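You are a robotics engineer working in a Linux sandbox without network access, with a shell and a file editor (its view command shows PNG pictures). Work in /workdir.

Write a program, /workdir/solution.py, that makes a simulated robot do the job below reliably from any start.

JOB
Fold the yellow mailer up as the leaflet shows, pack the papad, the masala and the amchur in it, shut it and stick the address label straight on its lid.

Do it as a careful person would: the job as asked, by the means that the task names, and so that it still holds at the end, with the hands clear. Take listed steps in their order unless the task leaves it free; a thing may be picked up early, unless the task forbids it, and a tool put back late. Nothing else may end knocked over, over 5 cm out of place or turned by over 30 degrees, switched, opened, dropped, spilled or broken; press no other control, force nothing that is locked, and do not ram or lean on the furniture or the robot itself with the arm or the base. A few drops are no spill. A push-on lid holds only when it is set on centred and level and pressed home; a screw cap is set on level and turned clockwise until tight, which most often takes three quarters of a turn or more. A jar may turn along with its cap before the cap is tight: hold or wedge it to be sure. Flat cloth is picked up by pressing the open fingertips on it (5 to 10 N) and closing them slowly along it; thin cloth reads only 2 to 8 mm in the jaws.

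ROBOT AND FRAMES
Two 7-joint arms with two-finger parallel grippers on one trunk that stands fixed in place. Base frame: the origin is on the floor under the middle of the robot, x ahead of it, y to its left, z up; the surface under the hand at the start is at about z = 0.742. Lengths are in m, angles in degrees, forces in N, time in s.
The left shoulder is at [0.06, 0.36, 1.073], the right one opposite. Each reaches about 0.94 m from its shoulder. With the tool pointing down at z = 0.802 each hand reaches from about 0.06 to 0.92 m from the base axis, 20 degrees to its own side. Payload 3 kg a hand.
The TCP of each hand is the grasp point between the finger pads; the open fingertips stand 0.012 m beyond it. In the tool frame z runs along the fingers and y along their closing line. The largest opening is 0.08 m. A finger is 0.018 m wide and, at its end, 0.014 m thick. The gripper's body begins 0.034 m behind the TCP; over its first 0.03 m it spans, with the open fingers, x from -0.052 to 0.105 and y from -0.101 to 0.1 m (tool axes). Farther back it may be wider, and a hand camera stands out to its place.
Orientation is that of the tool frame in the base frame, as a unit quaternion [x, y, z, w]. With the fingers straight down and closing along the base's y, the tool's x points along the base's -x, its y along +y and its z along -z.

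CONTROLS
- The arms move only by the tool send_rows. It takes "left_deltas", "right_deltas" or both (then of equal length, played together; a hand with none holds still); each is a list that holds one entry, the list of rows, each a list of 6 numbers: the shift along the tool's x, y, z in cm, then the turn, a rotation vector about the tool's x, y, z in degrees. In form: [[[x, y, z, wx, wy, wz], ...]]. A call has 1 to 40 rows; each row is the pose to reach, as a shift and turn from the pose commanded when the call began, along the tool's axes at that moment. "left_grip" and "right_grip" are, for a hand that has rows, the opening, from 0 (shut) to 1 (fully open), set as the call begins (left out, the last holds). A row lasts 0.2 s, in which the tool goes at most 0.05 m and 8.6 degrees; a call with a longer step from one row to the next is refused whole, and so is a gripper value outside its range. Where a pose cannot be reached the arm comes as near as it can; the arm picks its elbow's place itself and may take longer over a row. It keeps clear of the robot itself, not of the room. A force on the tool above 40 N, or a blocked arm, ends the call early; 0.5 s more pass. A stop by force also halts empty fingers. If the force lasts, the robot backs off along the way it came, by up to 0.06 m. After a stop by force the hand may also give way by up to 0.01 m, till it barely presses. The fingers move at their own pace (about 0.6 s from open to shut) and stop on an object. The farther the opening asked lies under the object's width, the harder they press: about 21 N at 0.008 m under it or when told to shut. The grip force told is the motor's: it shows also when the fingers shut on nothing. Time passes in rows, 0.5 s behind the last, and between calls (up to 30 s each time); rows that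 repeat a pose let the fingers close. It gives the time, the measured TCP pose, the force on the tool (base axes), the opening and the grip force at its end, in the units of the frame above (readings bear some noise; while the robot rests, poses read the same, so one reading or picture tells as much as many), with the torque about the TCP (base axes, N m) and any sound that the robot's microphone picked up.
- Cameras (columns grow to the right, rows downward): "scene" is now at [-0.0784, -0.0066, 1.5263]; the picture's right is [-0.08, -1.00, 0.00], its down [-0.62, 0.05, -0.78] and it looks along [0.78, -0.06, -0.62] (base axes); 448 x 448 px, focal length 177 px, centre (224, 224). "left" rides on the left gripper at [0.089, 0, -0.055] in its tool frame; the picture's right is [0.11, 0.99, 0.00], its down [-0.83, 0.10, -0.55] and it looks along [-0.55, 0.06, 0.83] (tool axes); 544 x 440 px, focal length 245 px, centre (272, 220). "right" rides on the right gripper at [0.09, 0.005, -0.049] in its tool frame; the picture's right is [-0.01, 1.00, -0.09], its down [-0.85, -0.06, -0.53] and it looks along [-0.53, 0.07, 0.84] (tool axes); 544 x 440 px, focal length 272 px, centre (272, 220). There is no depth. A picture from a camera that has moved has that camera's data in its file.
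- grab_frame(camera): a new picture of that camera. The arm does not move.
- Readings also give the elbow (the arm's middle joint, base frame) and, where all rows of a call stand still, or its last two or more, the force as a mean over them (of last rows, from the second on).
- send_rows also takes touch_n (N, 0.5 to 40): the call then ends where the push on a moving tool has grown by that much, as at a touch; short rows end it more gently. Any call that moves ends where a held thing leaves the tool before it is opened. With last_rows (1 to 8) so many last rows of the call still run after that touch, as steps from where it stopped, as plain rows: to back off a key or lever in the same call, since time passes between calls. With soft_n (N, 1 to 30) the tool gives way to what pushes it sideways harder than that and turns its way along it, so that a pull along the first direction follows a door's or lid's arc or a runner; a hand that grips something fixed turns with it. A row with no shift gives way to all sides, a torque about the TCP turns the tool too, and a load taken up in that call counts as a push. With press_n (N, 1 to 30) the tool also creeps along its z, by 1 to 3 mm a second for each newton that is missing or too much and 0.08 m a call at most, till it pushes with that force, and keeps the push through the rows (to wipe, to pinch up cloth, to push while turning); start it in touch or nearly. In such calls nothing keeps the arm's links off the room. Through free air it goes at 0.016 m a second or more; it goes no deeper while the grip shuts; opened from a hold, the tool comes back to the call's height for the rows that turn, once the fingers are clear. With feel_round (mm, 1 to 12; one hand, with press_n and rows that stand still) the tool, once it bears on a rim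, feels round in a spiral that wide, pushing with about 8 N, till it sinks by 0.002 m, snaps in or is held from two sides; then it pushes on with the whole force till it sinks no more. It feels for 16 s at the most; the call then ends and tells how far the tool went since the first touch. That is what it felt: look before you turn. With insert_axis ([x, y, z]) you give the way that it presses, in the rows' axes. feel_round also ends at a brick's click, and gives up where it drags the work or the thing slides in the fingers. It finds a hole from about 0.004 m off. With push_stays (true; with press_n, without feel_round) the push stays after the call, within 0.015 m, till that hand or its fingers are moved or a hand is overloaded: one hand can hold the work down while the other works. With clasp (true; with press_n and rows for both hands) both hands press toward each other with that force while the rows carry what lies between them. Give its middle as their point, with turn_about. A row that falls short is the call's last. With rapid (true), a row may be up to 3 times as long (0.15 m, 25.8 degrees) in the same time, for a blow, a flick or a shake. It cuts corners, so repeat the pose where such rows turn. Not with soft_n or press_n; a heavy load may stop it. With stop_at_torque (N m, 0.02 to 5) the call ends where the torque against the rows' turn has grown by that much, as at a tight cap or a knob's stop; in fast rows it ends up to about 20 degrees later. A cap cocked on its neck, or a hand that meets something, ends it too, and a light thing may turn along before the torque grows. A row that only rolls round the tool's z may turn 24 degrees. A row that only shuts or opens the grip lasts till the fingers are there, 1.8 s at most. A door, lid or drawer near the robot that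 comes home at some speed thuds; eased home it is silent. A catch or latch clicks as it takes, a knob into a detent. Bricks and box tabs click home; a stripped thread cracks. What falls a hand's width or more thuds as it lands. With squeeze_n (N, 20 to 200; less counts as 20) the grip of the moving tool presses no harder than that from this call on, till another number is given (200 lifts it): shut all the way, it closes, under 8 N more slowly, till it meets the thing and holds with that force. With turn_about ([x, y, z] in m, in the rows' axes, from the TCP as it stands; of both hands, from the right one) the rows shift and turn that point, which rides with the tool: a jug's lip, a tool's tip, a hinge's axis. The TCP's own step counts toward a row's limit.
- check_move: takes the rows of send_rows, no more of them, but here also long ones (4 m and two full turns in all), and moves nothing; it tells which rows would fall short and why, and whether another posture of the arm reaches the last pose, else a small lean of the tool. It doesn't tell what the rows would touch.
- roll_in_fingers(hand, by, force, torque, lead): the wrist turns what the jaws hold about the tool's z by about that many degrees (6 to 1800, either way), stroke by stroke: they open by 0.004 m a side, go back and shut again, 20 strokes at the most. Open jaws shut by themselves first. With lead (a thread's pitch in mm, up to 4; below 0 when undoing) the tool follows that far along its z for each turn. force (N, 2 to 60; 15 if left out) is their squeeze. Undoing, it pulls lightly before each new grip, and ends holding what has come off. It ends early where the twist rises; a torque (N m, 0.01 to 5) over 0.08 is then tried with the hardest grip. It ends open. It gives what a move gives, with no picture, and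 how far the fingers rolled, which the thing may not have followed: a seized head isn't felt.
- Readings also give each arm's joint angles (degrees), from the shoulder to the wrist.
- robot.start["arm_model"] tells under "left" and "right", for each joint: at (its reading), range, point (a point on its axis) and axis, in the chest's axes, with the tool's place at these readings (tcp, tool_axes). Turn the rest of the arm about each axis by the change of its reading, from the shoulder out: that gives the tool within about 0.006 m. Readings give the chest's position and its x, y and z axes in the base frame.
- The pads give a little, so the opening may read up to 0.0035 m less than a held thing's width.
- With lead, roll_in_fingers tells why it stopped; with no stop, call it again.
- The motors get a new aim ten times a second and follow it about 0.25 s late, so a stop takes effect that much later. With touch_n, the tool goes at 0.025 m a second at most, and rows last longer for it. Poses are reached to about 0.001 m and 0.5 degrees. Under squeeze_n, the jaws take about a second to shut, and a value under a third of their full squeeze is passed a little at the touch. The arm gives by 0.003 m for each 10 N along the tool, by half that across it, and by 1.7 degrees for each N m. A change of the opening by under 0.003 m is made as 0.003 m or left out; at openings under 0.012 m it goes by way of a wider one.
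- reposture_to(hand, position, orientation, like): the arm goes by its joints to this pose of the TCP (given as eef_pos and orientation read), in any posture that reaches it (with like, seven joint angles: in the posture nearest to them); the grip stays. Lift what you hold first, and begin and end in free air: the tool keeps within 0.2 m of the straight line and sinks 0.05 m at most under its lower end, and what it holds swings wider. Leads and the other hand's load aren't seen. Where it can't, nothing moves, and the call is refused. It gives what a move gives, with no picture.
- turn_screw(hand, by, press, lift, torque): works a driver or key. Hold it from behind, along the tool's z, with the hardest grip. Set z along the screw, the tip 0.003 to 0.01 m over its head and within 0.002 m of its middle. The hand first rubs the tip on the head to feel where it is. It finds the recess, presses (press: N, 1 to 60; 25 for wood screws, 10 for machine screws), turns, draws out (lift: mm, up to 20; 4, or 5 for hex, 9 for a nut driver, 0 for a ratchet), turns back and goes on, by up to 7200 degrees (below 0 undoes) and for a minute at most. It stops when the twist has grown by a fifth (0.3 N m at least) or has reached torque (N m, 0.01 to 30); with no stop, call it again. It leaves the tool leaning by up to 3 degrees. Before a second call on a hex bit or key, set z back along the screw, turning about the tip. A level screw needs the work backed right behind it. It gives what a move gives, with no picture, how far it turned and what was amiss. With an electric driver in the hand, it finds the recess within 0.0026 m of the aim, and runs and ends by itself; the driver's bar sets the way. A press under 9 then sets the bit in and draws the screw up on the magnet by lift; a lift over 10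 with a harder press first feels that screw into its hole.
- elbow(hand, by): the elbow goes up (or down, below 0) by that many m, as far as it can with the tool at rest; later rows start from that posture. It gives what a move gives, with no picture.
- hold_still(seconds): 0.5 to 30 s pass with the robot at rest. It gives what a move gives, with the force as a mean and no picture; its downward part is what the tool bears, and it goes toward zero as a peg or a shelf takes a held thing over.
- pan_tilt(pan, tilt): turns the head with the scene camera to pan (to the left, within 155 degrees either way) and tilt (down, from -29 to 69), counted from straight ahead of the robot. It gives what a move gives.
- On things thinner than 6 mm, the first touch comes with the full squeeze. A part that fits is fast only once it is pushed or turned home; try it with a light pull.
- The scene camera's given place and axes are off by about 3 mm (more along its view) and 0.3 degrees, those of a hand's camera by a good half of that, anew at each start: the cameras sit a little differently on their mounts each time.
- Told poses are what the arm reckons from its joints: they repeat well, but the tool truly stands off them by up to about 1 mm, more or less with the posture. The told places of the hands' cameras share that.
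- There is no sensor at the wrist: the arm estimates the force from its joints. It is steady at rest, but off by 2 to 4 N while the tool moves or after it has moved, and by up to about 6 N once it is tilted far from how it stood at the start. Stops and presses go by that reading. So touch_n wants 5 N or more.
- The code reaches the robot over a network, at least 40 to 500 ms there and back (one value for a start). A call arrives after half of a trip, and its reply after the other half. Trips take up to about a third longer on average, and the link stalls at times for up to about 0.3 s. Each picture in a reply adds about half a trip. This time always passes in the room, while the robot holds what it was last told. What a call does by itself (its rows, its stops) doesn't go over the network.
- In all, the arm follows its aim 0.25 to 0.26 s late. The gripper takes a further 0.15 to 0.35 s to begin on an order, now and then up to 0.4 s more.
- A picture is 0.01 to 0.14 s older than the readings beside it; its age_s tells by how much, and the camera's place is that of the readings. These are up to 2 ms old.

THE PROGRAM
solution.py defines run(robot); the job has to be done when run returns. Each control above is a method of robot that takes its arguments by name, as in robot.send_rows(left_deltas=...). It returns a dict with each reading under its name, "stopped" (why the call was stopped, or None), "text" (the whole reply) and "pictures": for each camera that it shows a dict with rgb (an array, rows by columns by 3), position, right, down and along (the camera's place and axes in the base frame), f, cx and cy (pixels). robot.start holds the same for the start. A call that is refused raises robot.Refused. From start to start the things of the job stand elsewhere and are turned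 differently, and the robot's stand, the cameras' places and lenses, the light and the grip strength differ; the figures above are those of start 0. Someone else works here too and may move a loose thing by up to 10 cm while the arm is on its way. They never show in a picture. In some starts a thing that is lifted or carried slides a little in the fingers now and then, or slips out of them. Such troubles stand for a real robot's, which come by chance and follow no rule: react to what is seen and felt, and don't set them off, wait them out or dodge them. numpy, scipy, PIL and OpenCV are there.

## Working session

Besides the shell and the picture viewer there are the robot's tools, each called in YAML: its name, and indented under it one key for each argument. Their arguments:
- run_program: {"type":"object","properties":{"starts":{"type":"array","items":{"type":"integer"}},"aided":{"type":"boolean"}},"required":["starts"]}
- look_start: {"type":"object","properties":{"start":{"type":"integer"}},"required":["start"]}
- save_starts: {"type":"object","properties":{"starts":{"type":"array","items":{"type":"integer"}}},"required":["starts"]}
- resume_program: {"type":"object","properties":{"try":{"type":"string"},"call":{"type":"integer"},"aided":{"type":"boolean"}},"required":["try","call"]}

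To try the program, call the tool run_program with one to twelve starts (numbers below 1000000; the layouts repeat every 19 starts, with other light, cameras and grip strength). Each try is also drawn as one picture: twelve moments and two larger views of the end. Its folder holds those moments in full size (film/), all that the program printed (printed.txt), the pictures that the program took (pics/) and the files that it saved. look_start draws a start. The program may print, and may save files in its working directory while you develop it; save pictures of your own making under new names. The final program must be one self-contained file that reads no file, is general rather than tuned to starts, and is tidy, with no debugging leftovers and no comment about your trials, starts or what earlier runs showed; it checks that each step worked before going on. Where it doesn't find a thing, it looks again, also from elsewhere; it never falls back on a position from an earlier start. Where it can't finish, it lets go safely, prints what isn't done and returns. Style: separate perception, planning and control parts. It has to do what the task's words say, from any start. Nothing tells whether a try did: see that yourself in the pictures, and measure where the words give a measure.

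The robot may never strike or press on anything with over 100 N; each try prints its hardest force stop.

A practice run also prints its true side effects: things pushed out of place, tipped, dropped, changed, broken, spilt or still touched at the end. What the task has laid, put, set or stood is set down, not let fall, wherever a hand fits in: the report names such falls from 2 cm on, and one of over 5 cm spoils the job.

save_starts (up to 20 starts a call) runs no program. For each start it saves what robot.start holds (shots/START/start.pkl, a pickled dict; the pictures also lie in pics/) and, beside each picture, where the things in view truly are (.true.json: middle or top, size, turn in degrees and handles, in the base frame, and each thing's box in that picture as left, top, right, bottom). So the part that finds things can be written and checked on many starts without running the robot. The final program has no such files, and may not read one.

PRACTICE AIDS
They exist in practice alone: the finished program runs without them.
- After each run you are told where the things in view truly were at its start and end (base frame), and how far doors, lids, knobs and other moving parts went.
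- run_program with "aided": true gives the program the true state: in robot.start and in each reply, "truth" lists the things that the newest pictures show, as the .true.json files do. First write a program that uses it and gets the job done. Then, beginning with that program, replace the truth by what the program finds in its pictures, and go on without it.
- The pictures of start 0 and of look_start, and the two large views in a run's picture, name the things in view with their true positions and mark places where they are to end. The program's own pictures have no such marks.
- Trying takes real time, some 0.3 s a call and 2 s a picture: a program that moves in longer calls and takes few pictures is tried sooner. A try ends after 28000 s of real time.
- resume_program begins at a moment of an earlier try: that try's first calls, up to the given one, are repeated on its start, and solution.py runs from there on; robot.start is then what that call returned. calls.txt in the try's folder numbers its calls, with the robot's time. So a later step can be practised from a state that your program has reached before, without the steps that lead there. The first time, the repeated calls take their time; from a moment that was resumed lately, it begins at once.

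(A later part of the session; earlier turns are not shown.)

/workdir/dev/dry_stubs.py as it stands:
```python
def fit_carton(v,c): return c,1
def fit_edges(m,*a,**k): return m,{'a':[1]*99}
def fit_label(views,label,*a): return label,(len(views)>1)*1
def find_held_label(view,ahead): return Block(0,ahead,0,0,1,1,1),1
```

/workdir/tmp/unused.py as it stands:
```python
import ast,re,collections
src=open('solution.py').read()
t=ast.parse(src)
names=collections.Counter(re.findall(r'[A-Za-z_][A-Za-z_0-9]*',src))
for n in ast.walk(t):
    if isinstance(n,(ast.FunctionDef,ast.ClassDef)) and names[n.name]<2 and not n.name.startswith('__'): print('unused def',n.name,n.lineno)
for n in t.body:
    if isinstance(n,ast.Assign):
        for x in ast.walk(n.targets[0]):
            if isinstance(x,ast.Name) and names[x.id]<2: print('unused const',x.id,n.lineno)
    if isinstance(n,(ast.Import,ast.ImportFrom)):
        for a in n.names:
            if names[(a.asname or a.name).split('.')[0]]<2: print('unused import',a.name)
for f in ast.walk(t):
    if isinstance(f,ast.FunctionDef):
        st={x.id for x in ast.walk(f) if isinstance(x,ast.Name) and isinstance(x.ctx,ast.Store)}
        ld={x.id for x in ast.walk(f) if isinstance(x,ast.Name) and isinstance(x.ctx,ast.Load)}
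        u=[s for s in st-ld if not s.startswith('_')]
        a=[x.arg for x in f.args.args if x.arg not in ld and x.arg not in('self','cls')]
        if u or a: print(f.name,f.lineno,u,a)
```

```bash
cd /workdir && python3 dev/calls.py 104_131 283 340 lr | cut -c1-220
```

```text
L/2 91.5 W/2 55.3 H 57.7
284 ready+5 l:-230.5,-39.7,119.8 F-0,0,1 w80.1/0 r:230.2,-40.1,120.2 F-0,-2,0 w80.1/0 lfe=82 li=68 lo=50 lt=5 rfe=81
288 go2+4 l:-229.9,-39.4,120.3 F-1,-0,0 w80.1/0 r:97.5,-42.1,56.8 F-1,-2,1 w80.1/0 b=78 f=77 rbe=79
289 go2+4 l:-229.8,-39.4,120.2 F-1,-0,0 w80.1/0 r:97.3,-41.9,54.0 F-1,-1,-0 w80.1/0
290 go2+4 l:-229.8,-39.4,120.2 F-1,-0,0 w80.1/0 r:97.4,-42.2,52.2 F0,-1,3 w80.1/0
291 go2+4 l:-229.8,-39.5,120.3 F-1,-0,0 w80.1/0 r:97.1,-42.5,51.3 F2,-4,9 w80.1/0
292 go2+4 l:-229.8,-39.5,120.3 F-1,-0,0 w80.1/0 r:97.1,-40.3,51.6 F1,-4,8 w80.1/0
293 go2+4 l:-230.1,-39.7,120.5 F-1,-0,0 w80.1/0 r:96.9,-41.8,50.8 F3,-5,22 w80.1/0
297 go2+4 l:-71.8,-22.1,57.4 F-3,-1,0 w45.2/1 r:97.2,-42.7,50.6 F2,-6,22 w80.1/0 lbe=89 lfe=89 li=87 lo=90 lt=7
298 go2+4 l:-78.2,-21.9,29.2 F1,0,2 w45.1/0 r:97.2,-42.4,50.7 F2,-5,22 w80.1/0 li=125 lt=12
299 go2+4 l:-83.7,-21.1,27.6 F-1,0,1 w28.6/2 r:96.8,-41.5,50.9 F0,-1,3 w80.1/0 M-5,1 t0 lt=23 STOP
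300 press_again+4 l:-82.9,-21.4,28.2 F-2,-0,1 w28.1/2 r:97.3,-41.2,50.7 F1,-6,22 w80.1/1 M-4,2 t0
301 go2+4 l:-82.3,-21.2,27.7 F-9,-1,6 w29.1/7 r:97.4,-41.0,50.6 F2,-4,21 w80.1/0 M-4,2 t0 lbe=91 lfe=91
302 go2+4 l:-82.2,-20.7,27.2 F-8,1,4 w28.7/5 r:97.8,-37.5,50.7 F4,-10,23 w80.1/0 M-4,3 t0
303 go2+4 l:-88.9,-21.0,26.6 F-6,-0,8 w15.0/32 r:98.0,-36.8,51.0 F3,-8,23 w80.1/1 M-4,4 t0 lt=43
304 go2+4 l:-86.8,-22.5,24.0 F2,1,2 w29.9/1 r:97.6,-35.8,50.9 F2,-6,22 w80.1/0 M-6,5 t1 lbe=90 lfe=90 li=121 lt=33
305 go2+4 l:-138.4,-21.5,79.3 F-0,-1,1 w45.6/0 r:98.7,-33.9,45.1 F-0,-1,2 w80.1/0 M-0,26 t1 f=60 lbe=80 lfe=82 li=72 lo=41 lt=18
306 withdraw+6 l:-138.9,-22.1,149.7 F-0,-1,0 w45.6/0 r:98.7,-33.9,45.1 F-1,-1,1 w80.1/0 M-0,26 t0
307 withdraw+6 l:-139.0,-21.6,257.7 F-0,-1,-0 w45.6/0 r:98.0,-34.3,164.5 F0,-1,-1 w80.1/0 M-0,26 t0 f=67 l=4
308 go2+4 l:-139.1,-21.7,257.5 F0,-1,-0 w45.6/0 r:178.4,-37.4,270.1 F-0,-1,-2 w80.1/0 M-0,26 t0
309 go2+4 l:-180.9,-22.8,269.5 F1,0,1 w80.1/0 r:178.0,-37.3,269.9 F-2,-2,-2 w80.1/0 M-0,26 t0
310 reposture+5 l:-180.3,-22.7,270.2 F0,1,1 w80.1/0 r:178.2,-37.4,269.8 F-2,-1,-2 w80.1/0 M-0,26 t0
311 reposture+5 l:-180.5,-22.8,270.1 F1,1,1 w80.1/0 r:178.8,-36.4,270.0 F-0,-0,-0 w80.1/0 M-0,26 t0
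312 watch+6 l:-180.4,-22.8,270.2 F0,1,1 w80.1/0 r:178.7,-36.5,269.9 F-0,-0,-0 w80.1/0 M-0,26 t0
316 reposture+5 l:-183.2,-39.2,270.2 F1,0,1 w80.1/0 r:175.3,-70.8,269.9 F-1,-1,-0 w80.1/0
317 reposture+5 l:-183.3,-39.0,270.2 F0,0,1 w80.1/0 r:174.9,-71.3,270.2 F-0,-0,-0 w80.1/0
318 ready+5 l:-230.1,-40.3,119.9 F-1,-0,3 w80.1/0 r:229.9,-40.4,119.5 F0,-2,-1 w80.1/0
322 go2+4 l:-229.9,-41.6,120.0 F-1,-1,2 w80.1/0 r:97.0,-41.7,56.4 F-0,-2,1 w80.1/0
323 go2+4 l:-229.9,-41.4,120.0 F-1,-1,2 w80.1/0 r:97.0,-41.6,54.4 F-3,-2,-0 w80.1/0
324 go2+4 l:-230.0,-41.5,120.0 F-1,-0,2 w80.1/0 r:97.2,-42.0,51.9 F-0,1,-0 w80.1/0
325 go2+4 l:-229.9,-41.6,120.0 F-1,-0,1 w80.1/0 r:97.2,-42.1,49.0 F-1,-2,1 w80.1/0
326 go2+4 l:-229.9,-41.6,120.0 F-1,-0,1 w80.1/0 r:96.8,-42.4,47.6 F-0,-3,6 w80.1/0
327 go2+4 l:-230.0,-41.5,120.0 F-1,-0,1 w80.1/0 r:96.9,-40.8,48.1 F-0,-4,8 w80.1/0
328 go2+4 l:-230.0,-41.7,120.1 F-1,-0,1 w80.1/0 r:96.7,-41.3,46.2 F2,-5,14 w80.1/0
329 go2+4 l:-230.0,-41.5,120.0 F-1,-1,2 w80.1/0 r:97.5,-39.0,39.9 F-2,-2,1 w80.1/0 b=76 f=65
330 withdraw+6 l:-229.9,-41.4,119.9 F-1,-1,2 w80.1/0 r:97.9,-39.1,109.3 F-1,-0,-2 w80.1/0 f=67
331 withdraw+6 l:-230.5,-41.3,239.9 F0,0,0 w80.1/0 r:97.3,-39.7,229.9 F-2,-1,-1 w80.1/0
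332 go2+4 l:-230.2,-41.2,239.8 F1,-1,1 w80.1/0 r:176.8,-45.2,269.7 F-0,-1,-1 w80.1/0
333 go2+4 l:-181.9,-14.6,269.5 F-1,-1,1 w80.1/0 r:176.8,-45.1,269.6 F-1,-1,-1 w80.1/0
334 watch+6 l:-182.0,-14.6,269.7 F-1,-1,1 w80.1/0 r:176.7,-45.2,269.6 F-1,-1,-1 w80.1/0
338 ready+5 l:-230.3,-39.7,120.3 F1,-1,2 w80.1/0 r:229.6,-40.4,119.7 F1,-2,-0 w80.1/0
```

```bash
cd /workdir && sed -n '/== 10 /,$p' runs/104_start147/log.txt | cut -c1-200 | head -50; python3 dev/calls.py 104_147 270 345 lr | cut -c1-200
```

```text
== 10 @207 t=491 roll_side
[211] ready -0.3,0.4,0.3 q0.70
[220] roll_side 0.7,-0.3,0.3 q0.69
  table -0.4
  edge 1.6
!! While trying to roll the left wall over: injected down
[238] watch 0.6,-0.1,0.6 q0.57 lo=50/0 lr=7/0 li=68/0
  side left 48 25 51
[243] ready 0.5,0.4,0.5 q0.70 lr=7/25 li=68/51
[252] roll_side 0.9,-0.0,0.7 q0.69 lr=7/25 li=68/51
!! injected pinch
!! While trying to roll the left wall over: the left wall does not click home
[267] watch -0.4,0.8,0.3 q0.61 li=75/51
  side left 52 32 63
[273] ready -0.5,1.4,0.1 q0.67 lr=25/32 li=75/63
[282] roll_side 0.1,-0.3,0.7 q0.63 lr=25/32 li=75/63
[292] STOP ['go2+4', 'push+4'] in row 6 (left hand): the held thing left the tool; the commanded p
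[295] STOP ['go2+4', 'push+4'] in row 5 (left hand): the held thing left the tool; the commanded p
[299] STOP ['go2+4', 'push+4'] in row 5 (left hand): the held thing left the tool; the commanded p
[303] STOP ['go2+4', 'push+4'] in row 4 (left hand): the held thing left the tool; the commanded p
!! While trying to roll the left wall over: the left wall does not click home
[448] watch 0.5,-0.6,0.2 q0.55 lr=40/32 li=73/63
  side left 54 38 74
[453] ready 0.1,1.1,-0.2 q0.59 rfe=83/88
!! While trying to roll the left wall over: found nothing to hold down
[466] watch -0.1,-0.4,0.1 q0.63 rfe=83/87
  side left 53 38 74
[471] ready -0.4,0.5,-0.2 q0.59 rfe=83/88
!! While trying to roll the left wall over: found nothing to hold down
[487] watch 0.1,-0.2,0.0 q0.63 rfe=83/88
  side left 53 38 74
[492] ready -0.4,0.8,-0.3 q0.60 rfe=83/89
!! While trying to roll the left wall over: found nothing to hold down
[506] watch -0.2,0.4,-0.3 q0.65 rfe=83/88
  side left 53 38 74
FAILED roll the left wall over
L/2 90.4 W/2 53.3 H 60.7
270 ready+5 l:-230.5,-40.3,120.1 F-1,1,2 w79.9/0 r:230.2,-40.3,120.5 F1,0,2 w79.9/0 lfe=81 li=75 lo=52 lt=25 rfe=83
274 go2+4 l:-230.3,-38.8,120.4 F-2,-0,2 w79.9/0 r:96.5,-39.5,59.7 F0,-1,1 w79.9/0 b=78 f=78 rbe=81
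275 go2+4 l:-230.2,-38.8,120.4 F-2,-0,2 w79.9/0 r:96.5,-39.6,57.8 F-1,-2,2 w79.9/0
276 go2+4 l:-230.2,-38.8,120.4 F-2,-0,2 w79.9/0 r:96.7,-39.9,55.3 F-0,-2,5 w79.9/0
277 go2+4 l:-230.2,-38.9,120.4 F-2,-0,2 w79.9/0 r:96.3,-40.5,54.5 F2,-3,11 w79.9/0
278 go2+4 l:-230.3,-39.0,120.5 F-2,-0,2 w79.9/0 r:96.3,-37.6,54.9 F2,-3,11 w79.9/0 f=79
279 go2+4 l:-230.2,-39.0,120.5 F-2,-0,2 w79.9/0 r:96.2,-37.6,54.4 F4,-5,18 w79.9/0
283 go2+4 l:-69.2,-22.7,60.7 F-1,2,1 w48.3/1 r:97.1,-38.8,54.4 F3,-5,16 w79.9/0 lbe=89 lfe=89 lo=89
284 go2+4 l:-76.6,-22.8,29.7 F-1,1,2 w48.1/0 r:97.2,-38.7,54.4 F3,-5,17 w79.9/0 li=107 lt=32
285 go2+4 l:-78.8,-22.7,28.6 F0,-0,2 w28.4/1 r:97.0,-38.8,54.4 F3,-5,17 w79.9/0 li=117 lt=35
286 go2+4 l:-78.8,-22.4,28.7 F0,1,2 w28.4/1 r:96.8,-32.7,55.2 F1,-4,18 w79.9/0 f=84
287 go2+4 l:-86.4,-21.2,27.8 F4,1,3 w9.2/29 r:97.1,-32.5,55.3 F3,-4,18 w79.9/0 li=123 lt=55
288 go2+4 l:-85.1,-22.4,27.8 F1,1,4 w14.0/3 r:96.3,-32.7,55.1 F2,-3,17 w79.9/0 lt=49
289 go2+4 l:-89.9,-21.9,23.8 F9,2,8 w14.6/4 r:95.8,-32.3,55.2 F-0,-3,17 w79.9/0 M-2,1 t0 lt=53
290 go2+4 l:-89.6,-21.8,19.6 F4,-3,28 w14.3/3 r:95.7,-32.3,55.2 F-0,-2,16 w79.9/0 M-3,1 t0 li=121 lt=55
291 go2+4 l:-92.9,-23.4,19.8 F7,0,-2 w14.6/4 r:94.8,-32.4,55.1 F-2,-2,17 w79.9/1 M-4,-0 t0
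292 go2+4 l:-93.0,-22.8,19.3 F-1,2,2 w14.0/3 r:94.3,-32.3,56.0 F0,-1,4 w79.9/0 M-5,-0 t0 lt=58 STOP
293 press_again+4 l:-92.7,-23.1,19.5 F-1,2,2 w14.0/2 r:94.4,-32.2,55.7 F-4,-3,24 w79.9/0 M-5,-0 t0
294 go2+4 l:-92.7,-22.5,19.0 F-3,-7,28 w14.3/3 r:94.6,-33.3,55.5 F-2,-4,22 w79.9/0 M-5,-0 t0 f=82 li=116 lt=63
295 go2+4 l:-94.6,-22.2,19.5 F-2,1,2 w13.5/2 r:94.2,-33.4,55.9 F1,-3,7 w79.9/0 M-7,0 t0 li=118 lt=60 STOP
296 press_again+4 l:-94.1,-22.3,19.4 F-2,0,2 w13.8/2 r:94.9,-33.4,55.5 F-4,-5,22 w79.9/0 M-6,0 t0
297 go2+4 l:-94.0,-22.4,19.4 F-1,0,2 w13.8/2 r:95.1,-33.4,55.4 F-4,-4,23 w79.9/0 M-6,0 t0
298 go2+4 l:-92.8,-21.6,18.4 F-9,-8,33 w15.4/6 r:95.1,-33.3,55.4 F-2,-5,22 w79.9/0 M-6,0 t0 li=110 lt=67
299 go2+4 l:-95.3,-21.7,19.1 F-1,1,2 w13.0/2 r:94.6,-33.2,55.8 F0,-1,7 w79.9/0 M-7,0 t0 li=116 lt=64 STOP
300 press_again+4 l:-95.0,-22.1,19.2 F0,1,0 w13.0/2 r:94.9,-33.3,55.5 F-3,-5,22 w79.9/0 M-6,0 t0
301 go2+4 l:-95.0,-22.3,19.2 F1,1,0 w13.0/2 r:95.0,-33.4,55.4 F-4,-5,22 w79.9/0 M-6,0 t0
302 go2+4 l:-94.3,-21.9,18.5 F-6,-7,27 w13.8/4 r:95.1,-33.3,55.6 F-3,-3,21 w79.9/0 M-6,0 t0 li=112 lt=67
303 go2+4 l:-95.8,-22.4,19.1 F-0,-0,1 w13.2/3 r:94.7,-33.4,55.8 F0,-1,4 w79.9/0 M-7,0 t0 li=116 lt=64 STOP
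304 press_again+4 l:-95.3,-22.7,19.2 F-0,-0,-0 w13.2/3 r:95.1,-32.9,55.5 F-2,-5,24 w79.9/1 M-7,0 t0
305 go2+4 l:-95.5,-22.3,19.7 F4,-2,-3 w13.2/3 r:95.2,-33.1,55.4 F-0,-6,24 w79.9/0 M-7,0 t1
306 go2+4 l:-94.9,-21.4,18.4 F-4,-6,26 w14.0/5 r:95.1,-32.5,55.5 F-1,-3,22 w79.9/0 M-7,0 t0 li=112 lt=67
307 go2+4 l:-95.7,-22.0,19.7 F5,-0,-2 w13.5/3 r:95.3,-32.5,55.5 F-1,-4,23 w79.9/0 M-7,0 t0 li=114 lt=66
308 go2+4 l:-95.4,-21.2,18.2 F-6,-5,30 w14.3/6 r:95.1,-32.1,55.6 F-1,-2,21 w79.9/0 M-7,0 t0 li=111 lt=69
309 go2+4 l:-94.6,-20.4,18.5 F-1,2,1 w19.7/0 r:95.0,-32.6,55.4 F-2,-4,23 w79.9/0 M-7,1 t0 lt=63
310 go2+4 l:-87.1,-21.7,26.0 F-3,1,-1 w19.7/2 r:95.8,-33.2,55.5 F0,-6,22 w79.9/1 M-6,2 t3 lt=54
311 go2+4 l:-89.8,-21.2,25.5 F-10,1,-0 w8.9/24 r:97.8,-33.1,55.3 F5,-5,23 w79.9/0 M-3,4 t4 li=121 lt=59
312 go2+4 l:-89.6,-21.5,27.2 F-3,0,1 w12.4/2 r:97.0,-33.6,54.7 F1,-5,21 w79.9/0 M-4,5 t4 f=80 li=119 lt=56
313 go2+4 l:-93.7,-21.9,23.2 F8,2,6 w12.7/4 r:96.9,-32.9,54.9 F1,-5,22 w79.9/1 M-5,5 t3 lt=60
314 go2+4 l:-93.1,-18.4,19.1 F0,1,30 w12.2/2 r:97.2,-30.2,55.7 F1,5,21 w79.9/0 M-5,5 t0 li=116 lt=63
315 go2+4 l:-95.5,-22.8,20.7 F9,-0,0 w13.5/6 r:96.2,-32.4,54.9 F-2,-2,22 w79.9/0 M-6,3 t2
316 go2+4 l:-95.2,-20.6,19.0 F-1,-4,32 w13.0/4 r:96.2,-30.4,55.5 F-1,4,21 w79.9/0 M-6,3 t0
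317 go2+4 l:-95.0,-22.3,20.2 F5,1,3 w12.4/3 r:96.1,-31.4,55.0 F-1,0,22 w79.9/0 M-6,2 t1
318 go2+4 l:-94.8,-20.5,19.0 F-4,-0,32 w13.0/4 r:95.9,-30.5,55.6 F-1,5,22 w79.9/0 M-6,2 t0 li=114 lt=66
319 go2+4 l:-96.1,-22.3,20.1 F9,0,0 w13.2/5 r:95.9,-31.8,55.0 F-2,-2,24 w79.9/0 M-7,2 t2 li=115
320 go2+4 l:-95.8,-21.1,18.8 F-1,-1,29 w13.2/5 r:95.8,-30.3,55.7 F-2,3,22 w79.9/0 M-7,2 t0
321 go2+4 l:-96.3,-22.3,20.2 F7,-2,-2 w13.5/5 r:95.7,-32.0,55.0 F-2,-2,22 w79.9/0 M-8,2 t1
322 go2+4 l:-96.5,-21.0,18.7 F-2,-4,31 w13.5/6 r:95.7,-30.6,55.7 F-3,3,22 w79.9/0 M-8,2 t0 li=113
323 go2+4 l:-97.2,-22.9,20.1 F9,-1,-2 w13.2/28 r:95.3,-31.7,55.4 F-3,-1,22 w79.9/0 M-9,1 t1 li=116
324 go2+4 l:-97.3,-22.0,18.8 F-3,-6,31 w13.0/27 r:95.1,-30.8,55.5 F-4,3,21 w79.9/0 M-9,1 t0 lt=64
325 go2+4 l:-97.4,-21.5,19.9 F-1,-0,4 w18.1/0 r:95.0,-31.6,55.2 F-3,0,23 w79.9/0 M-9,2 t1 lt=62
326 go2+4 l:-90.3,-21.8,27.1 F-1,-0,-2 w18.4/2 r:95.0,-33.7,54.8 F-1,-7,22 w79.9/0 M-8,2 t3 li=112 lt=55
327 go2+4 l:-91.8,-20.0,27.0 F-7,4,-1 w8.9/21 r:96.9,-33.5,54.7 F1,-6,22 w79.9/0 M-5,3 t4 li=120 lt=59
328 go2+4 l:-90.8,-22.2,27.3 F-0,-1,0 w13.2/1 r:97.0,-33.1,54.7 F0,-5,21 w79.9/0 M-5,3 t3 li=118 lt=57
329 go2+4 l:-95.1,-21.6,23.4 F9,1,5 w14.0/4 r:96.9,-32.4,54.8 F0,-4,21 w79.9/0 M-5,3 t3 lt=60
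330 go2+4 l:-94.8,-19.1,18.9 F1,-0,26 w13.5/1 r:97.0,-30.0,55.4 F-0,2,20 w79.9/0 M-6,3 t0 li=114 lt=66
331 go2+4 l:-97.1,-22.4,20.5 F9,-2,0 w14.6/5 r:95.8,-32.2,54.9 F-4,-2,21 w79.9/0 M-8,2 t2
332 go2+4 l:-96.3,-20.4,18.6 F1,-6,33 w13.5/1 r:95.9,-30.3,55.7 F-4,4,20 w79.9/0 M-8,2 t0 li=112 lt=68
333 go2+4 l:-97.0,-22.2,20.7 F5,-1,1 w13.8/3 r:95.6,-32.1,55.0 F-2,-1,21 w79.9/0 M-9,2 t2 li=114 lt=66
334 go2+4 l:-96.1,-20.0,18.6 F-2,-2,30 w13.2/1 r:95.7,-30.2,55.8 F-3,3,21 w79.9/0 M-9,2 t0 li=111 lt=69
335 go2+4 l:-97.6,-22.5,20.3 F8,-2,2 w14.6/4 r:95.5,-32.2,55.2 F-3,-2,22 w79.9/1 M-9,1 t2 li=113 lt=67
336 go2+4 l:-96.8,-20.6,18.5 F-0,-5,31 w13.5/2 r:95.4,-30.4,55.7 F-4,3,21 w79.9/0 M-9,1 t0 li=110 lt=70
337 go2+4 l:-98.2,-22.6,20.6 F8,-2,-2 w14.6/5 r:95.3,-32.0,55.3 F-3,-2,22 w79.9/0 M-9,-0 t2 li=113 lt=67
338 go2+4 l:-97.7,-20.7,18.4 F-1,-4,30 w14.0/3 r:95.0,-30.7,55.6 F-3,3,20 w79.9/0 M-10,0 t0 li=110 lt=70
339 go2+4 l:-99.1,-22.7,21.0 F10,-1,-1 w14.6/6 r:94.8,-32.1,55.2 F-4,-1,22 w79.9/0 M-10,-1 t2 li=113 lt=67
340 go2+4 l:-98.8,-20.8,18.5 F1,-2,31 w14.6/4 r:94.6,-30.5,55.6 F-5,4,20 w79.9/0 M-10,0 t0 li=110 lt=70
341 go2+4 l:-98.0,-19.8,20.5 F0,1,1 w19.2/0 r:94.5,-32.4,55.0 F-4,-2,21 w79.9/0 M-10,1 t2 li=112 lt=64
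342 go2+4 l:-91.9,-21.9,27.4 F-2,-0,0 w19.4/1 r:94.9,-33.8,54.7 F-2,-7,22 w79.9/0 M-10,0 t3 li=110 lt=56
343 go2+4 l:-94.1,-19.9,27.6 F-7,2,-0 w9.2/25 r:96.6,-33.5,54.7 F2,-6,22 w79.9/0 M-8,1 t3 li=120 lt=60
344 go2+4 l:-93.1,-21.9,27.2 F-0,-0,1 w14.6/1 r:96.7,-33.3,54.7 F2,-5,22 w79.9/0 M-8,1 t3 li=117 lt=58
345 go2+4 l:-97.4,-21.4,23.9 F10,1,8 w15.9/4 r:96.6,-32.4,55.1 F0,-2,22 w79.9/0 M-8,1 t2 li=119 lt=60
```

```bash
cd /workdir && sed -n 1,190p src/d_1folds.py
```

```text
# ======================================================================================
# Planning
# ======================================================================================

BACK_OF_FINGER = JAWS / 2 + FINGER      # from the tool's axis to the back of a wide open finger
SIDE_V = -0.022                         # where along a side wall the fingers work, clear of the lid
BENT_OVER = 165                         # the slope of an inner panel that lies nearly level above the ears


def at(block, point, twist=0, lean=(0, 0), offset=(0, 0, 0)):
    """The hand pose for a point of a block's frame. With no twist, the hand's camera is on the block's near side."""
    return tip_pose(block.to_base(point), block.yaw + 90 + twist, rz(block.yaw)[:2, :2] @ lean, offset)


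def nudged(block, pose, u=0., v=0., z=0.):
    return shifted(pose, rz(block.yaw) @ (u, v, z))


def between(corners, weights):
    """Evenly spread values from corner to corner, one for each weighted unit of change."""
    values = []
    for start, end in zip(corners, corners[1:]):
        count = math.ceil(np.abs(np.subtract(end, start))[:len(weights)] @ weights)
        values += list(np.linspace(start, end, max(count, 1) + 1)[1:])
    return values


def measuring_poses(box, hand):
    """Views of the blank from three sides and heights, which also tell how the hand's camera sits."""
    middle = box.to_base((0, 0.05, 0))
    toward = bearing(hand, middle)
    x, y = middle[:2] - 0.04 * np.array(cs(toward))
    return [np.array([x, y, box.z + z, yaw, *(10 * np.array(cs(yaw)))])
            for yaw, z in zip(toward + SIGN[hand] * np.array([-50, 15, 90]), (0.25, 0.13, 0.2))]


def aside_pose(box, hand):
    return np.array([0.42, -0.5 * SIGN[hand], box.z + 0.26, 0, 0, 0])


def watch_pose(box, hand):
    s = SIGN[hand]
    return at(box, (s * 0.18, -0.03, 0.27), s * 55, (-s * 2, 4))


def standby_pose(box, hand):
    return at(box, (SIGN[hand] * 0.23, -0.04, 0.12), SIGN[hand] * 45)


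def floor_hold(box, hand, u):
    """Holds the floor down while the other hand raises the front or the back wall."""
    return at(box, (u, 0.015, 0.0045), 0, (0, 15)) if hand == 'left' else at(box, (u, -0.012, CARD), 0, (0, 3))


def crease_hold(box, hand):
    """One finger on the floor, near the back wall, and one on the side panel."""
    return at(box, (SIGN[hand] * (box.length / 2 + 0.026), box.width / 2 - 0.047, CARD))


def panel_hold(box, hand, twist=70, lean=0):
    s = SIGN[hand]
    return at(box, (s * (box.length / 2 + box.height + 0.03), 0, CARD + lean / 1e4), s * twist, (s * lean, 0))


def wall_hold(box, hand, u, back=10, aside=16, twist=30):
    """One finger on the top edge of the front wall, the hand leaning out of the way."""
    s, v = SIGN[hand], -box.width / 2 - min(box.height * cs(box.front_rest)[0] + 0.002, 0.007)
    return at(box, (s * u, v, box.height), s * twist, (s * aside, -back), (0, s * JAWS / 2, 0))


def pry_pose(box, hinge, out, twist, opening, angle, radius, z=0.):
    """The back of a finger against a panel's free edge, `radius` from its hinge."""
    (c, s), out = cs(angle), np.array(out, float)
    point = (*(hinge + out * (radius * c + CARD / 2 * s)), CARD / 2 * (1 - c) + radius * s + z)
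    return at(box, point, twist, -out, (0, -opening / 2 - FINGER, 0))


def front_pry(box):
    return (lambda *where: pry_pose(box, (0.035, -box.width / 2), (0, -1), 90, JAWS, *where)), box.height - 0.0015


def front_pose(box, angle):
    """The back of a finger under the front wall, which stands at this angle."""
    (c, s), radius = cs(angle), box.height - 0.0015
    radius, overlap = (radius, np.clip(radius * s - 0.001, 0, 0.012)) if angle <= 90 else (radius - 0.012, 0)
    out = radius * c + CARD / 2 * s - 0.0025 * max(c, 0)
    return at(box, (0.06, -box.width / 2 - out, CARD / 2 * (1 - c) + radius * s), 90,
              (np.clip((angle - 10) / 4, 0, 15), 1), (0, -BACK_OF_FINGER, -overlap))


def back_lever(box):
    """The back wall is raised by the far edge of the left wing: that place's u, and its distance from the hinge."""
    return -box.length / 2 - 0.009, box.height + box.width - 0.0175


def back_pry(box):
    u, radius = back_lever(box)
    return (lambda *where: pry_pose(box, (u, box.width / 2), (0, 1), -71, 0, *where)), radius


def back_pose(box, angle):
    (c, s), (u, radius) = cs(angle), back_lever(box)
    radius, overlap = (radius, np.interp(angle, (50, 80), (0.005, 0.014))) if angle <= 90 else (radius - 0.014, 0)
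    point = (u, box.width / 2 + radius * c + CARD / 2 * s - 0.0035 * max(c, 0) ** 2,
             max(0.001, CARD / 2 * (1 - c) + radius * s - overlap))
    lean = -np.clip(angle - 8, 0, 25), np.clip((angle - 10) * 0.6, 0, 15) - 1
    return at(box, point, -71 - min(19, angle / 4), lean, (0, -FINGER, 0))


def ear_pose(box, hand, wall, angle):
    """The back of a finger against an ear of the front or back wall."""
    s, t, overlap = SIGN[hand], 1 if wall == 'back' else -1, 0.012
    out, up = cs(np.interp(angle, (-12, 15), (np.clip(box.get(wall) - 2, 74, 87), 87)))
    upward, inward, sideways = np.array([0, t * out, up]), np.array([0, -t * up, out]), np.array([s, 0., 0.])
    c, sine = cs(angle)
    along, normal = sideways * c + inward * sine, inward * c - sideways * sine
    point = (np.array([s * (box.length / 2 - 0.0033), t * box.width / 2, CARD / 2]) - normal * CARD / 2
             + upward * (0.69 * box.height - 0.0135 - t * 0.0025) + along * (0.45 * box.width - overlap * (angle >= 90)))
    twist = s * t * np.interp(angle, (15, 55), (35, 0))
    lean = np.interp(angle, (15, 55), (30, 22)) * np.array(cs(twist - 90)) * (t > 0)
    return at(box, point, twist, lean, (-t * (0.009 - overlap * (angle < 90)), s * BACK_OF_FINGER, -0.002))


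def side_opening(box):
    """The jaws while a side wall is rolled: the outer finger has to come down outside the wall."""
    return max(0.044, box.height - 0.013)


def side_pose(box, hand, hinge, outer=0, curl=0, overlap=0., bite=0., lean=-1):
    """The inner finger at the free edge of a side panel whose outer wall stands at `outer`, its inner wall at
    `curl` to that. The finger first pushes with its back, then with its end, and at last pulls with its pad."""
    s, slope, radius, pad = SIGN[hand], outer + curl, box.height - 0.002, side_opening(box) / 2
    c, sine = cs(slope)
    if slope <= 90 - lean:
        offset = (0, s * (pad + FINGER), -overlap)
    elif slope <= 180 - lean:
        radius, offset = radius - overlap, (0, s * (pad + FINGER), 0)
    else:
        radius, offset = radius - overlap - FINGER, (0, s * pad, 0)
    u, z = (np.array([hinge - bite, CARD / 2]) + box.height * np.array(cs(outer)) + RIM * np.array(cs(outer + curl / 2))
            + CARD / 2 * np.array([sine, -c]) + radius * np.array([c, sine]))
    return at(box, (s * u, SIDE_V, z), 0, (s * lean, 0), offset)


def side_strokes(box, hand, hinge):
    """Raises the inner panel, then the outer wall under it, and rolls the inner panel over into the box."""
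    strokes = [
        [(0, 0, 0, .003, -1), (0, 2, 0, .003, -1), (0, 6, 0, .003, -1), (0, 25, .001, .003, -1),
         (0, 40, .002, .0025, -1), (0, 56, .004, .0015, 14), (0, 78, .013, 0, 16)],
        [(45, 76, .013, 0, 14)], [(90, 76, .013, 0, 8)], [(90, 90, .011, 0, 0)], [(90, 115, .007, 0, 0)],
        [(90, 140, -.002, 0, 0)]]
    strokes = [before[-1:] + stroke for before, stroke in zip([[]] + strokes, strokes)]
    return [[side_pose(box, hand, hinge, *values) for values in between(stroke, (1 / 6, 1 / 9))] for stroke in strokes]


def corner_pose(box, hand, outer):
    """The outer finger against the top of a side wall that stands half open, the inner finger on its inner panel."""
    (c, sine), s = cs(outer), SIGN[hand]
    return at(box, (s * (box.length / 2 + box.height * c + CARD / 2), SIDE_V, box.height * sine), 0,
              (s * min(30, 104 - outer), 0), (0, -s * side_opening(box) / 2, -0.007))


def righting_way(box, hand):
    """Takes up a side wall that has sprung half open: bends its inner panel over, then pushes the outer wall upright.

    Once creased, the outer wall does not rise by itself, and the inner panel would jam on the ears.
    """
    rest, curl = box.get(hand + '_outer'), box.get(hand + '_rim') + box.get(hand + '_inner')
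    risen = min(rest + 0.4 * (BENT_OVER - rest - curl), 83)
    first = rest - 7, curl - 11
    way = [side_pose(box, hand, box.length / 2, *angles, 0.013, lean=np.interp(sum(angles), (90, 150), (0, 25)))
           for angles in [first] + between([first, (risen, BENT_OVER - risen)], (1 / 6, 1 / 6))]
    return [raised(way[0], 0.05)] + way + [corner_pose(box, hand, outer) for outer in np.linspace(risen, 88, 7)]


def lock_pose(box, hand, u, z, lean=0):
    """Astride a double wall, with the palm `z` above it; the lean swings the fingertips outward."""
    return at(box, (u, SIDE_V, box.height + z), 0, (-SIGN[hand] * lean, 0), (0, 0, -0.047))


def wing_pose(box, hand, angle, gap=0.):
    (c, sine), s, radius = cs(angle), SIGN[hand], box.height - 0.017
    point = (s * (box.length / 2 - 0.011 + radius * c + (CARD / 2 + gap) * sine),
             box.width / 2 - 0.002 - radius * sine + (CARD / 2 + gap) * c, box.height + 0.052)
    return at(box, point, 0, (s * 35, -np.interp(angle, (30, 90), (0, 8))),
              (0.008 * np.clip((90 - angle) / 10, -1, 1), s * BACK_OF_FINGER, 0))
```

```bash
cd /workdir && cat src/[a-z]_*.py > solution.py && python3 tmp/unused.py; python3 -m py_compile solution.py && OMP_NUM_THREADS=1 timeout 500 python3 dev/dry2.py 13 17 | tail -8; awk 'length>130' solution.py | wc -l; cp solution.py tmp/solution_105.py; cp -r src src_bak_105
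```

```text
unused def run 2276
blank_edge 458 [] ['view']
any_edge 510 [] ['view']
label_edge 651 [] ['view']
13 [0.69, 0.12, -80.0] drag: r j2 0@9 | front: r j2 1@15 | back: r j2 0@17 | lay_label: arm 9@17
raised papad 0.12
17 [0.49, -0.06, -70.0] ear: l j6 2@4 | pack: r room 4@5 | take_label: r j4 2@16, r room 5@18
4
```

run_program:
  starts: [155,156,157,158,159,160,161,162,163,164,165,166]

```text
start 155: the program ran to its end; ended at 1167 s after 541 calls; force stops 2, the hardest at 40 N; side effects: none; picture: runs/105_start155/film.png
truly, at the start (base frame, m): yellow mailer middle [0.543, 0.049, 0.739], turned -89.0 degrees; papad middle [0.458, 0.416, 0.747], turned 4.0 degrees; yellow mailer inside top [0.547, 0.049, 0.74], turned -89.0 degrees; masala middle [0.639, 0.458, 0.747], turned 0.0 degrees; amchur middle [0.612, 0.359, 0.747], turned 178.0 degrees; address label middle [0.703, -0.347, 0.813], turned -51.0 degrees; yellow mailer right back ear middle [0.624, -0.058, 0.739], turned to 0.0 degrees (shut 90.0, open 0.0); yellow mailer right inner wall middle [0.546, -0.129, 0.739], turned to -0.0 degrees (shut 90.0, open 0.0); yellow mailer right lid wing middle [0.705, -0.046, 0.739], turned to 0.0 degrees (shut 90.0, open 0.0); yellow mailer right wall top middle [0.546, -0.098, 0.739], turned to -0.0 degrees (shut 90.0, open 0.0); yellow mailer right outer wall middle [0.545, -0.067, 0.739], turned to -0.0 degrees (shut 90.0, open 0.0); label feeder middle [0.738, -0.319, 0.775], turned -51.0 degrees; yellow mailer back wall middle [0.624, 0.05, 0.739], turned to -0.0 degrees (shut 90.0, open 0.0); yellow mailer lid middle [0.703, 0.052, 0.739], turned to -0.0 degrees (shut 90.0, open 0.0); yellow mailer right front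 ear middle [0.466, -0.06, 0.739], turned to -0.0 degrees (shut 90.0, open 0.0); yellow mailer left inner wall middle [0.54, 0.227, 0.739], turned to -0.0 degrees (shut 90.0, open 0.0)
truly, at the end (base frame, m): address label middle [0.519, 0.031, 0.794], turned -84.0 degrees; yellow mailer left wall top middle [0.507, 0.136, 0.795], turned to 78.9 degrees (shut 90.0, open 0.0); yellow mailer right wall top middle [0.526, -0.033, 0.794], turned to 93.4 degrees (shut 90.0, open 0.0); yellow mailer right lid wing middle [0.526, -0.024, 0.772], turned to 91.3 degrees (shut 90.0, open 0.0); yellow mailer left lid wing middle [0.509, 0.128, 0.772], turned to 90.9 degrees (shut 90.0, open 0.0); yellow mailer right outer wall middle [0.526, -0.037, 0.767], turned to 89.5 degrees (shut 90.0, open 0.0); yellow mailer left outer wall middle [0.506, 0.14, 0.767], turned to 89.6 degrees (shut 90.0, open 0.0); yellow mailer left inner wall middle [0.507, 0.133, 0.769], turned to 100.2 degrees (shut 90.0, open 0.0); yellow mailer right inner wall middle [0.525, -0.029, 0.767], turned to 85.9 degrees (shut 90.0, open 0.0); yellow mailer lid middle [0.517, 0.052, 0.792], turned to 91.5 degrees (shut 90.0, open 0.0); yellow mailer front wall middle [0.463, 0.046, 0.766], turned to 89.4 degrees (shut 90.0, open 0.0); yellow mailer tuck flap middle [0.466, 0.046, 0.766], turned to 88.0 degrees (shut 90.0, open 0.0); yellow mailer back wall middle [0.568, 0.057, 0.767], turned to 91.1 degrees (shut 90.0, open 0.0); label feeder middle [0.738, -0.319, 0.775], turned -51.0 degrees
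truly, parts that move: yellow mailer right back ear turns from 90 (shut) to 0 (open) degrees: 0 at the start, -7 to 138.3 on the way, 89.5 at the end; yellow mailer right inner wall turns from 90 (shut) to 0 (open) degrees: -0 at the start, -0 to 126.7 on the way, 85.9 at the end; yellow mailer right lid wing turns from 90 (shut) to 0 (open) degrees: 0 at the start, 0 to 154 on the way, 91.3 at the end; yellow mailer right wall top turns from 90 (shut) to 0 (open) degrees: -0 at the start, -0.2 to 94.9 on the way, 93.4 at the end; yellow mailer right outer wall turns from 90 (shut) to 0 (open) degrees: -0 at the start, -0.6 to 90.5 on the way, 89.5 at the end; yellow mailer back wall turns from 90 (shut) to 0 (open) degrees: -0 at the start, -0 to 91.4 on the way, 91.1 at the end; yellow mailer lid turns from 90 (shut) to 0 (open) degrees: -0 at the start, -0 to 91.5 on the way, 91.5 at the end; yellow mailer right front ear turns from 90 (shut) to 0 (open) degrees: -0 at the start, -10.3 to 139.1 on the way, 89.5 at the end
The mailer is folded, packed, shut and labelled.

start 156: the program ran to its end; ended at 1134 s after 601 calls; force stops 0; side effects: none; picture: runs/105_start156/film.png
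truly, at the start (base frame, m): yellow mailer middle [0.449, -0.037, 0.738], turned -79.0 degrees; papad middle [0.577, 0.329, 0.745], turned -80.0 degrees; yellow mailer inside top [0.454, -0.036, 0.739], turned -79.0 degrees; masala middle [0.659, 0.22, 0.747], turned -43.0 degrees; amchur middle [0.477, 0.308, 0.747], turned 34.0 degrees; address label middle [0.526, -0.348, 0.812], turned -70.0 degrees; yellow mailer right lid wing middle [0.639, -0.111, 0.738], turned to 0.0 degrees (shut 90.0, open 0.0); yellow mailer right back ear middle [0.555, -0.135, 0.738], turned to 0.0 degrees (shut 90.0, open 0.0); label feeder middle [0.569, -0.333, 0.774], turned -70.0 degrees; yellow mailer left inner wall middle [0.412, 0.158, 0.738], turned to -0.0 degrees (shut 90.0, open 0.0); yellow mailer left back ear middle [0.51, 0.094, 0.738], turned to 0.0 degrees (shut 90.0, open 0.0); yellow mailer right wall top middle [0.481, -0.198, 0.738], turned to -0.0 degrees (shut 90.0, open 0.0); yellow mailer left lid wing middle [0.597, 0.103, 0.738], turned to 0.0 degrees (shut 90.0, open 0.0); yellow mailer left wall top middle [0.418, 0.124, 0.738], turned to -0.0 degrees (shut 90.0, open 0.0); yellow mailer right outer wall middle [0.474, -0.163, 0.738], turned to -0.0 degrees (shut 90.0, open 0.0); yellow mailer right inner wall middle [0.487, -0.232, 0.738], turned to -0.0 degrees (shut 90.0, open 0.0)
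truly, at the end (base frame, m): address label middle [0.593, 0.079, 0.802], turned -71.0 degrees; yellow mailer right wall top middle [0.611, 0.012, 0.802], turned to 82.2 degrees (shut 90.0, open 0.0); yellow mailer left wall top middle [0.549, 0.188, 0.802], turned to 82.5 degrees (shut 90.0, open 0.0); yellow mailer right lid wing middle [0.609, 0.021, 0.776], turned to 92.4 degrees (shut 90.0, open 0.0); yellow mailer left lid wing middle [0.553, 0.18, 0.776], turned to 91.8 degrees (shut 90.0, open 0.0); yellow mailer right outer wall middle [0.612, 0.009, 0.77], turned to 89.6 degrees (shut 90.0, open 0.0); yellow mailer left outer wall middle [0.548, 0.191, 0.77], turned to 89.6 degrees (shut 90.0, open 0.0); yellow mailer right inner wall middle [0.61, 0.015, 0.772], turned to 97.1 degrees (shut 90.0, open 0.0); yellow mailer left inner wall middle [0.55, 0.185, 0.772], turned to 96.8 degrees (shut 90.0, open 0.0); yellow mailer lid middle [0.58, 0.1, 0.799], turned to 91.5 degrees (shut 90.0, open 0.0); yellow mailer front wall middle [0.528, 0.082, 0.769], turned to 89.4 degrees (shut 90.0, open 0.0); yellow mailer tuck flap middle [0.531, 0.083, 0.769], turned to 88.1 degrees (shut 90.0, open 0.0); yellow mailer back wall middle [0.631, 0.118, 0.77], turned to 91.0 degrees (shut 90.0, open 0.0); label feeder middle [0.569, -0.333, 0.774], turned -70.0 degrees; mailer leaflet middle [0.874, 0.097, 0.869], turned -74.0 degrees
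truly, parts that move: yellow mailer right lid wing turns from 90 (shut) to 0 (open) degrees: 0 at the start, 0 to 155.8 on the way, 92.4 at the end; yellow mailer right back ear turns from 90 (shut) to 0 (open) degrees: 0 at the start, -6.7 to 135.6 on the way, 89.5 at the end; yellow mailer left inner wall turns from 90 (shut) to 0 (open) degrees: -0 at the start, -0 to 131.1 on the way, 96.8 at the end; yellow mailer left back ear turns from 90 (shut) to 0 (open) degrees: 0 at the start, -6.7 to 133.2 on the way, 89.5 at the end; yellow mailer right wall top turns from 90 (shut) to 0 (open) degrees: -0 at the start, -0.2 to 82.9 on the way, 82.2 at the end; yellow mailer left lid wing turns from 90 (shut) to 0 (open) degrees: 0 at the start, -0.4 to 155 on the way, 91.8 at the end; yellow mailer left wall top turns from 90 (shut) to 0 (open) degrees: -0 at the start, -0.1 to 82.7 on the way, 82.5 at the end; yellow mailer right outer wall turns from 90 (shut) to 0 (open) degrees: -0 at the start, -1.5 to 90.5 on the way, 89.6 at the end
While trying to pack the masala: the masala is no longer there
The mailer is folded, packed, shut and labelled.

start 157: the program ran to its end; ended at 1034 s after 564 calls; force stops 0; side effects: none; picture: runs/105_start157/film.png
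truly, at the start (base frame, m): yellow mailer middle [0.464, -0.139, 0.745], turned -114.0 degrees; papad middle [0.498, 0.193, 0.752], turned -143.0 degrees; yellow mailer inside top [0.468, -0.141, 0.747], turned -114.0 degrees; masala middle [0.576, 0.148, 0.753], turned -70.0 degrees; amchur middle [0.711, 0.032, 0.754], turned 131.0 degrees; address label middle [0.599, -0.498, 0.819], turned -63.0 degrees; yellow mailer right lid wing middle [0.571, -0.304, 0.745], turned to 0.0 degrees (shut 90.0, open 0.0); yellow mailer left inner wall middle [0.541, 0.034, 0.745], turned to -0.0 degrees (shut 90.0, open 0.0); yellow mailer right back ear middle [0.491, -0.28, 0.745], turned to 0.0 degrees (shut 90.0, open 0.0); yellow mailer lid middle [0.615, -0.206, 0.745], turned to -0.0 degrees (shut 90.0, open 0.0); yellow mailer left wall top middle [0.529, 0.006, 0.745], turned to -0.0 degrees (shut 90.0, open 0.0); yellow mailer back wall middle [0.54, -0.173, 0.745], turned to -0.0 degrees (shut 90.0, open 0.0); yellow mailer tuck flap middle [0.686, -0.238, 0.745], turned to -0.0 degrees (shut 90.0, open 0.0); label feeder middle [0.64, -0.477, 0.781], turned -63.0 degrees; yellow mailer left back ear middle [0.587, -0.065, 0.745], turned to 0.0 degrees (shut 90.0, open 0.0); yellow mailer left outer wall middle [0.516, -0.024, 0.745], turned to -0.0 degrees (shut 90.0, open 0.0)
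truly, at the end (base frame, m): address label middle [0.542, -0.023, 0.803], turned -72.0 degrees; yellow mailer right wall top middle [0.563, -0.091, 0.804], turned to 80.6 degrees (shut 90.0, open 0.0); yellow mailer left wall top middle [0.506, 0.089, 0.803], turned to 87.8 degrees (shut 90.0, open 0.0); yellow mailer right lid wing middle [0.561, -0.082, 0.78], turned to 91.8 degrees (shut 90.0, open 0.0); yellow mailer right outer wall middle [0.564, -0.094, 0.774], turned to 89.6 degrees (shut 90.0, open 0.0); yellow mailer left lid wing middle [0.509, 0.082, 0.78], turned to 90.8 degrees (shut 90.0, open 0.0); yellow mailer right inner wall middle [0.562, -0.087, 0.776], turned to 98.6 degrees (shut 90.0, open 0.0); yellow mailer left outer wall middle [0.505, 0.093, 0.774], turned to 89.5 degrees (shut 90.0, open 0.0); yellow mailer left inner wall middle [0.507, 0.086, 0.775], turned to 91.5 degrees (shut 90.0, open 0.0); yellow mailer lid middle [0.535, 0.0, 0.801], turned to 91.4 degrees (shut 90.0, open 0.0); yellow mailer front wall middle [0.482, -0.017, 0.774], turned to 89.3 degrees (shut 90.0, open 0.0); yellow mailer tuck flap middle [0.485, -0.016, 0.773], turned to 88.2 degrees (shut 90.0, open 0.0); yellow mailer back wall middle [0.586, 0.016, 0.774], turned to 91.1 degrees (shut 90.0, open 0.0); mailer leaflet middle [0.896, -0.19, 0.877], turned -101.0 degrees; label feeder middle [0.639, -0.477, 0.781], turned -63.0 degrees
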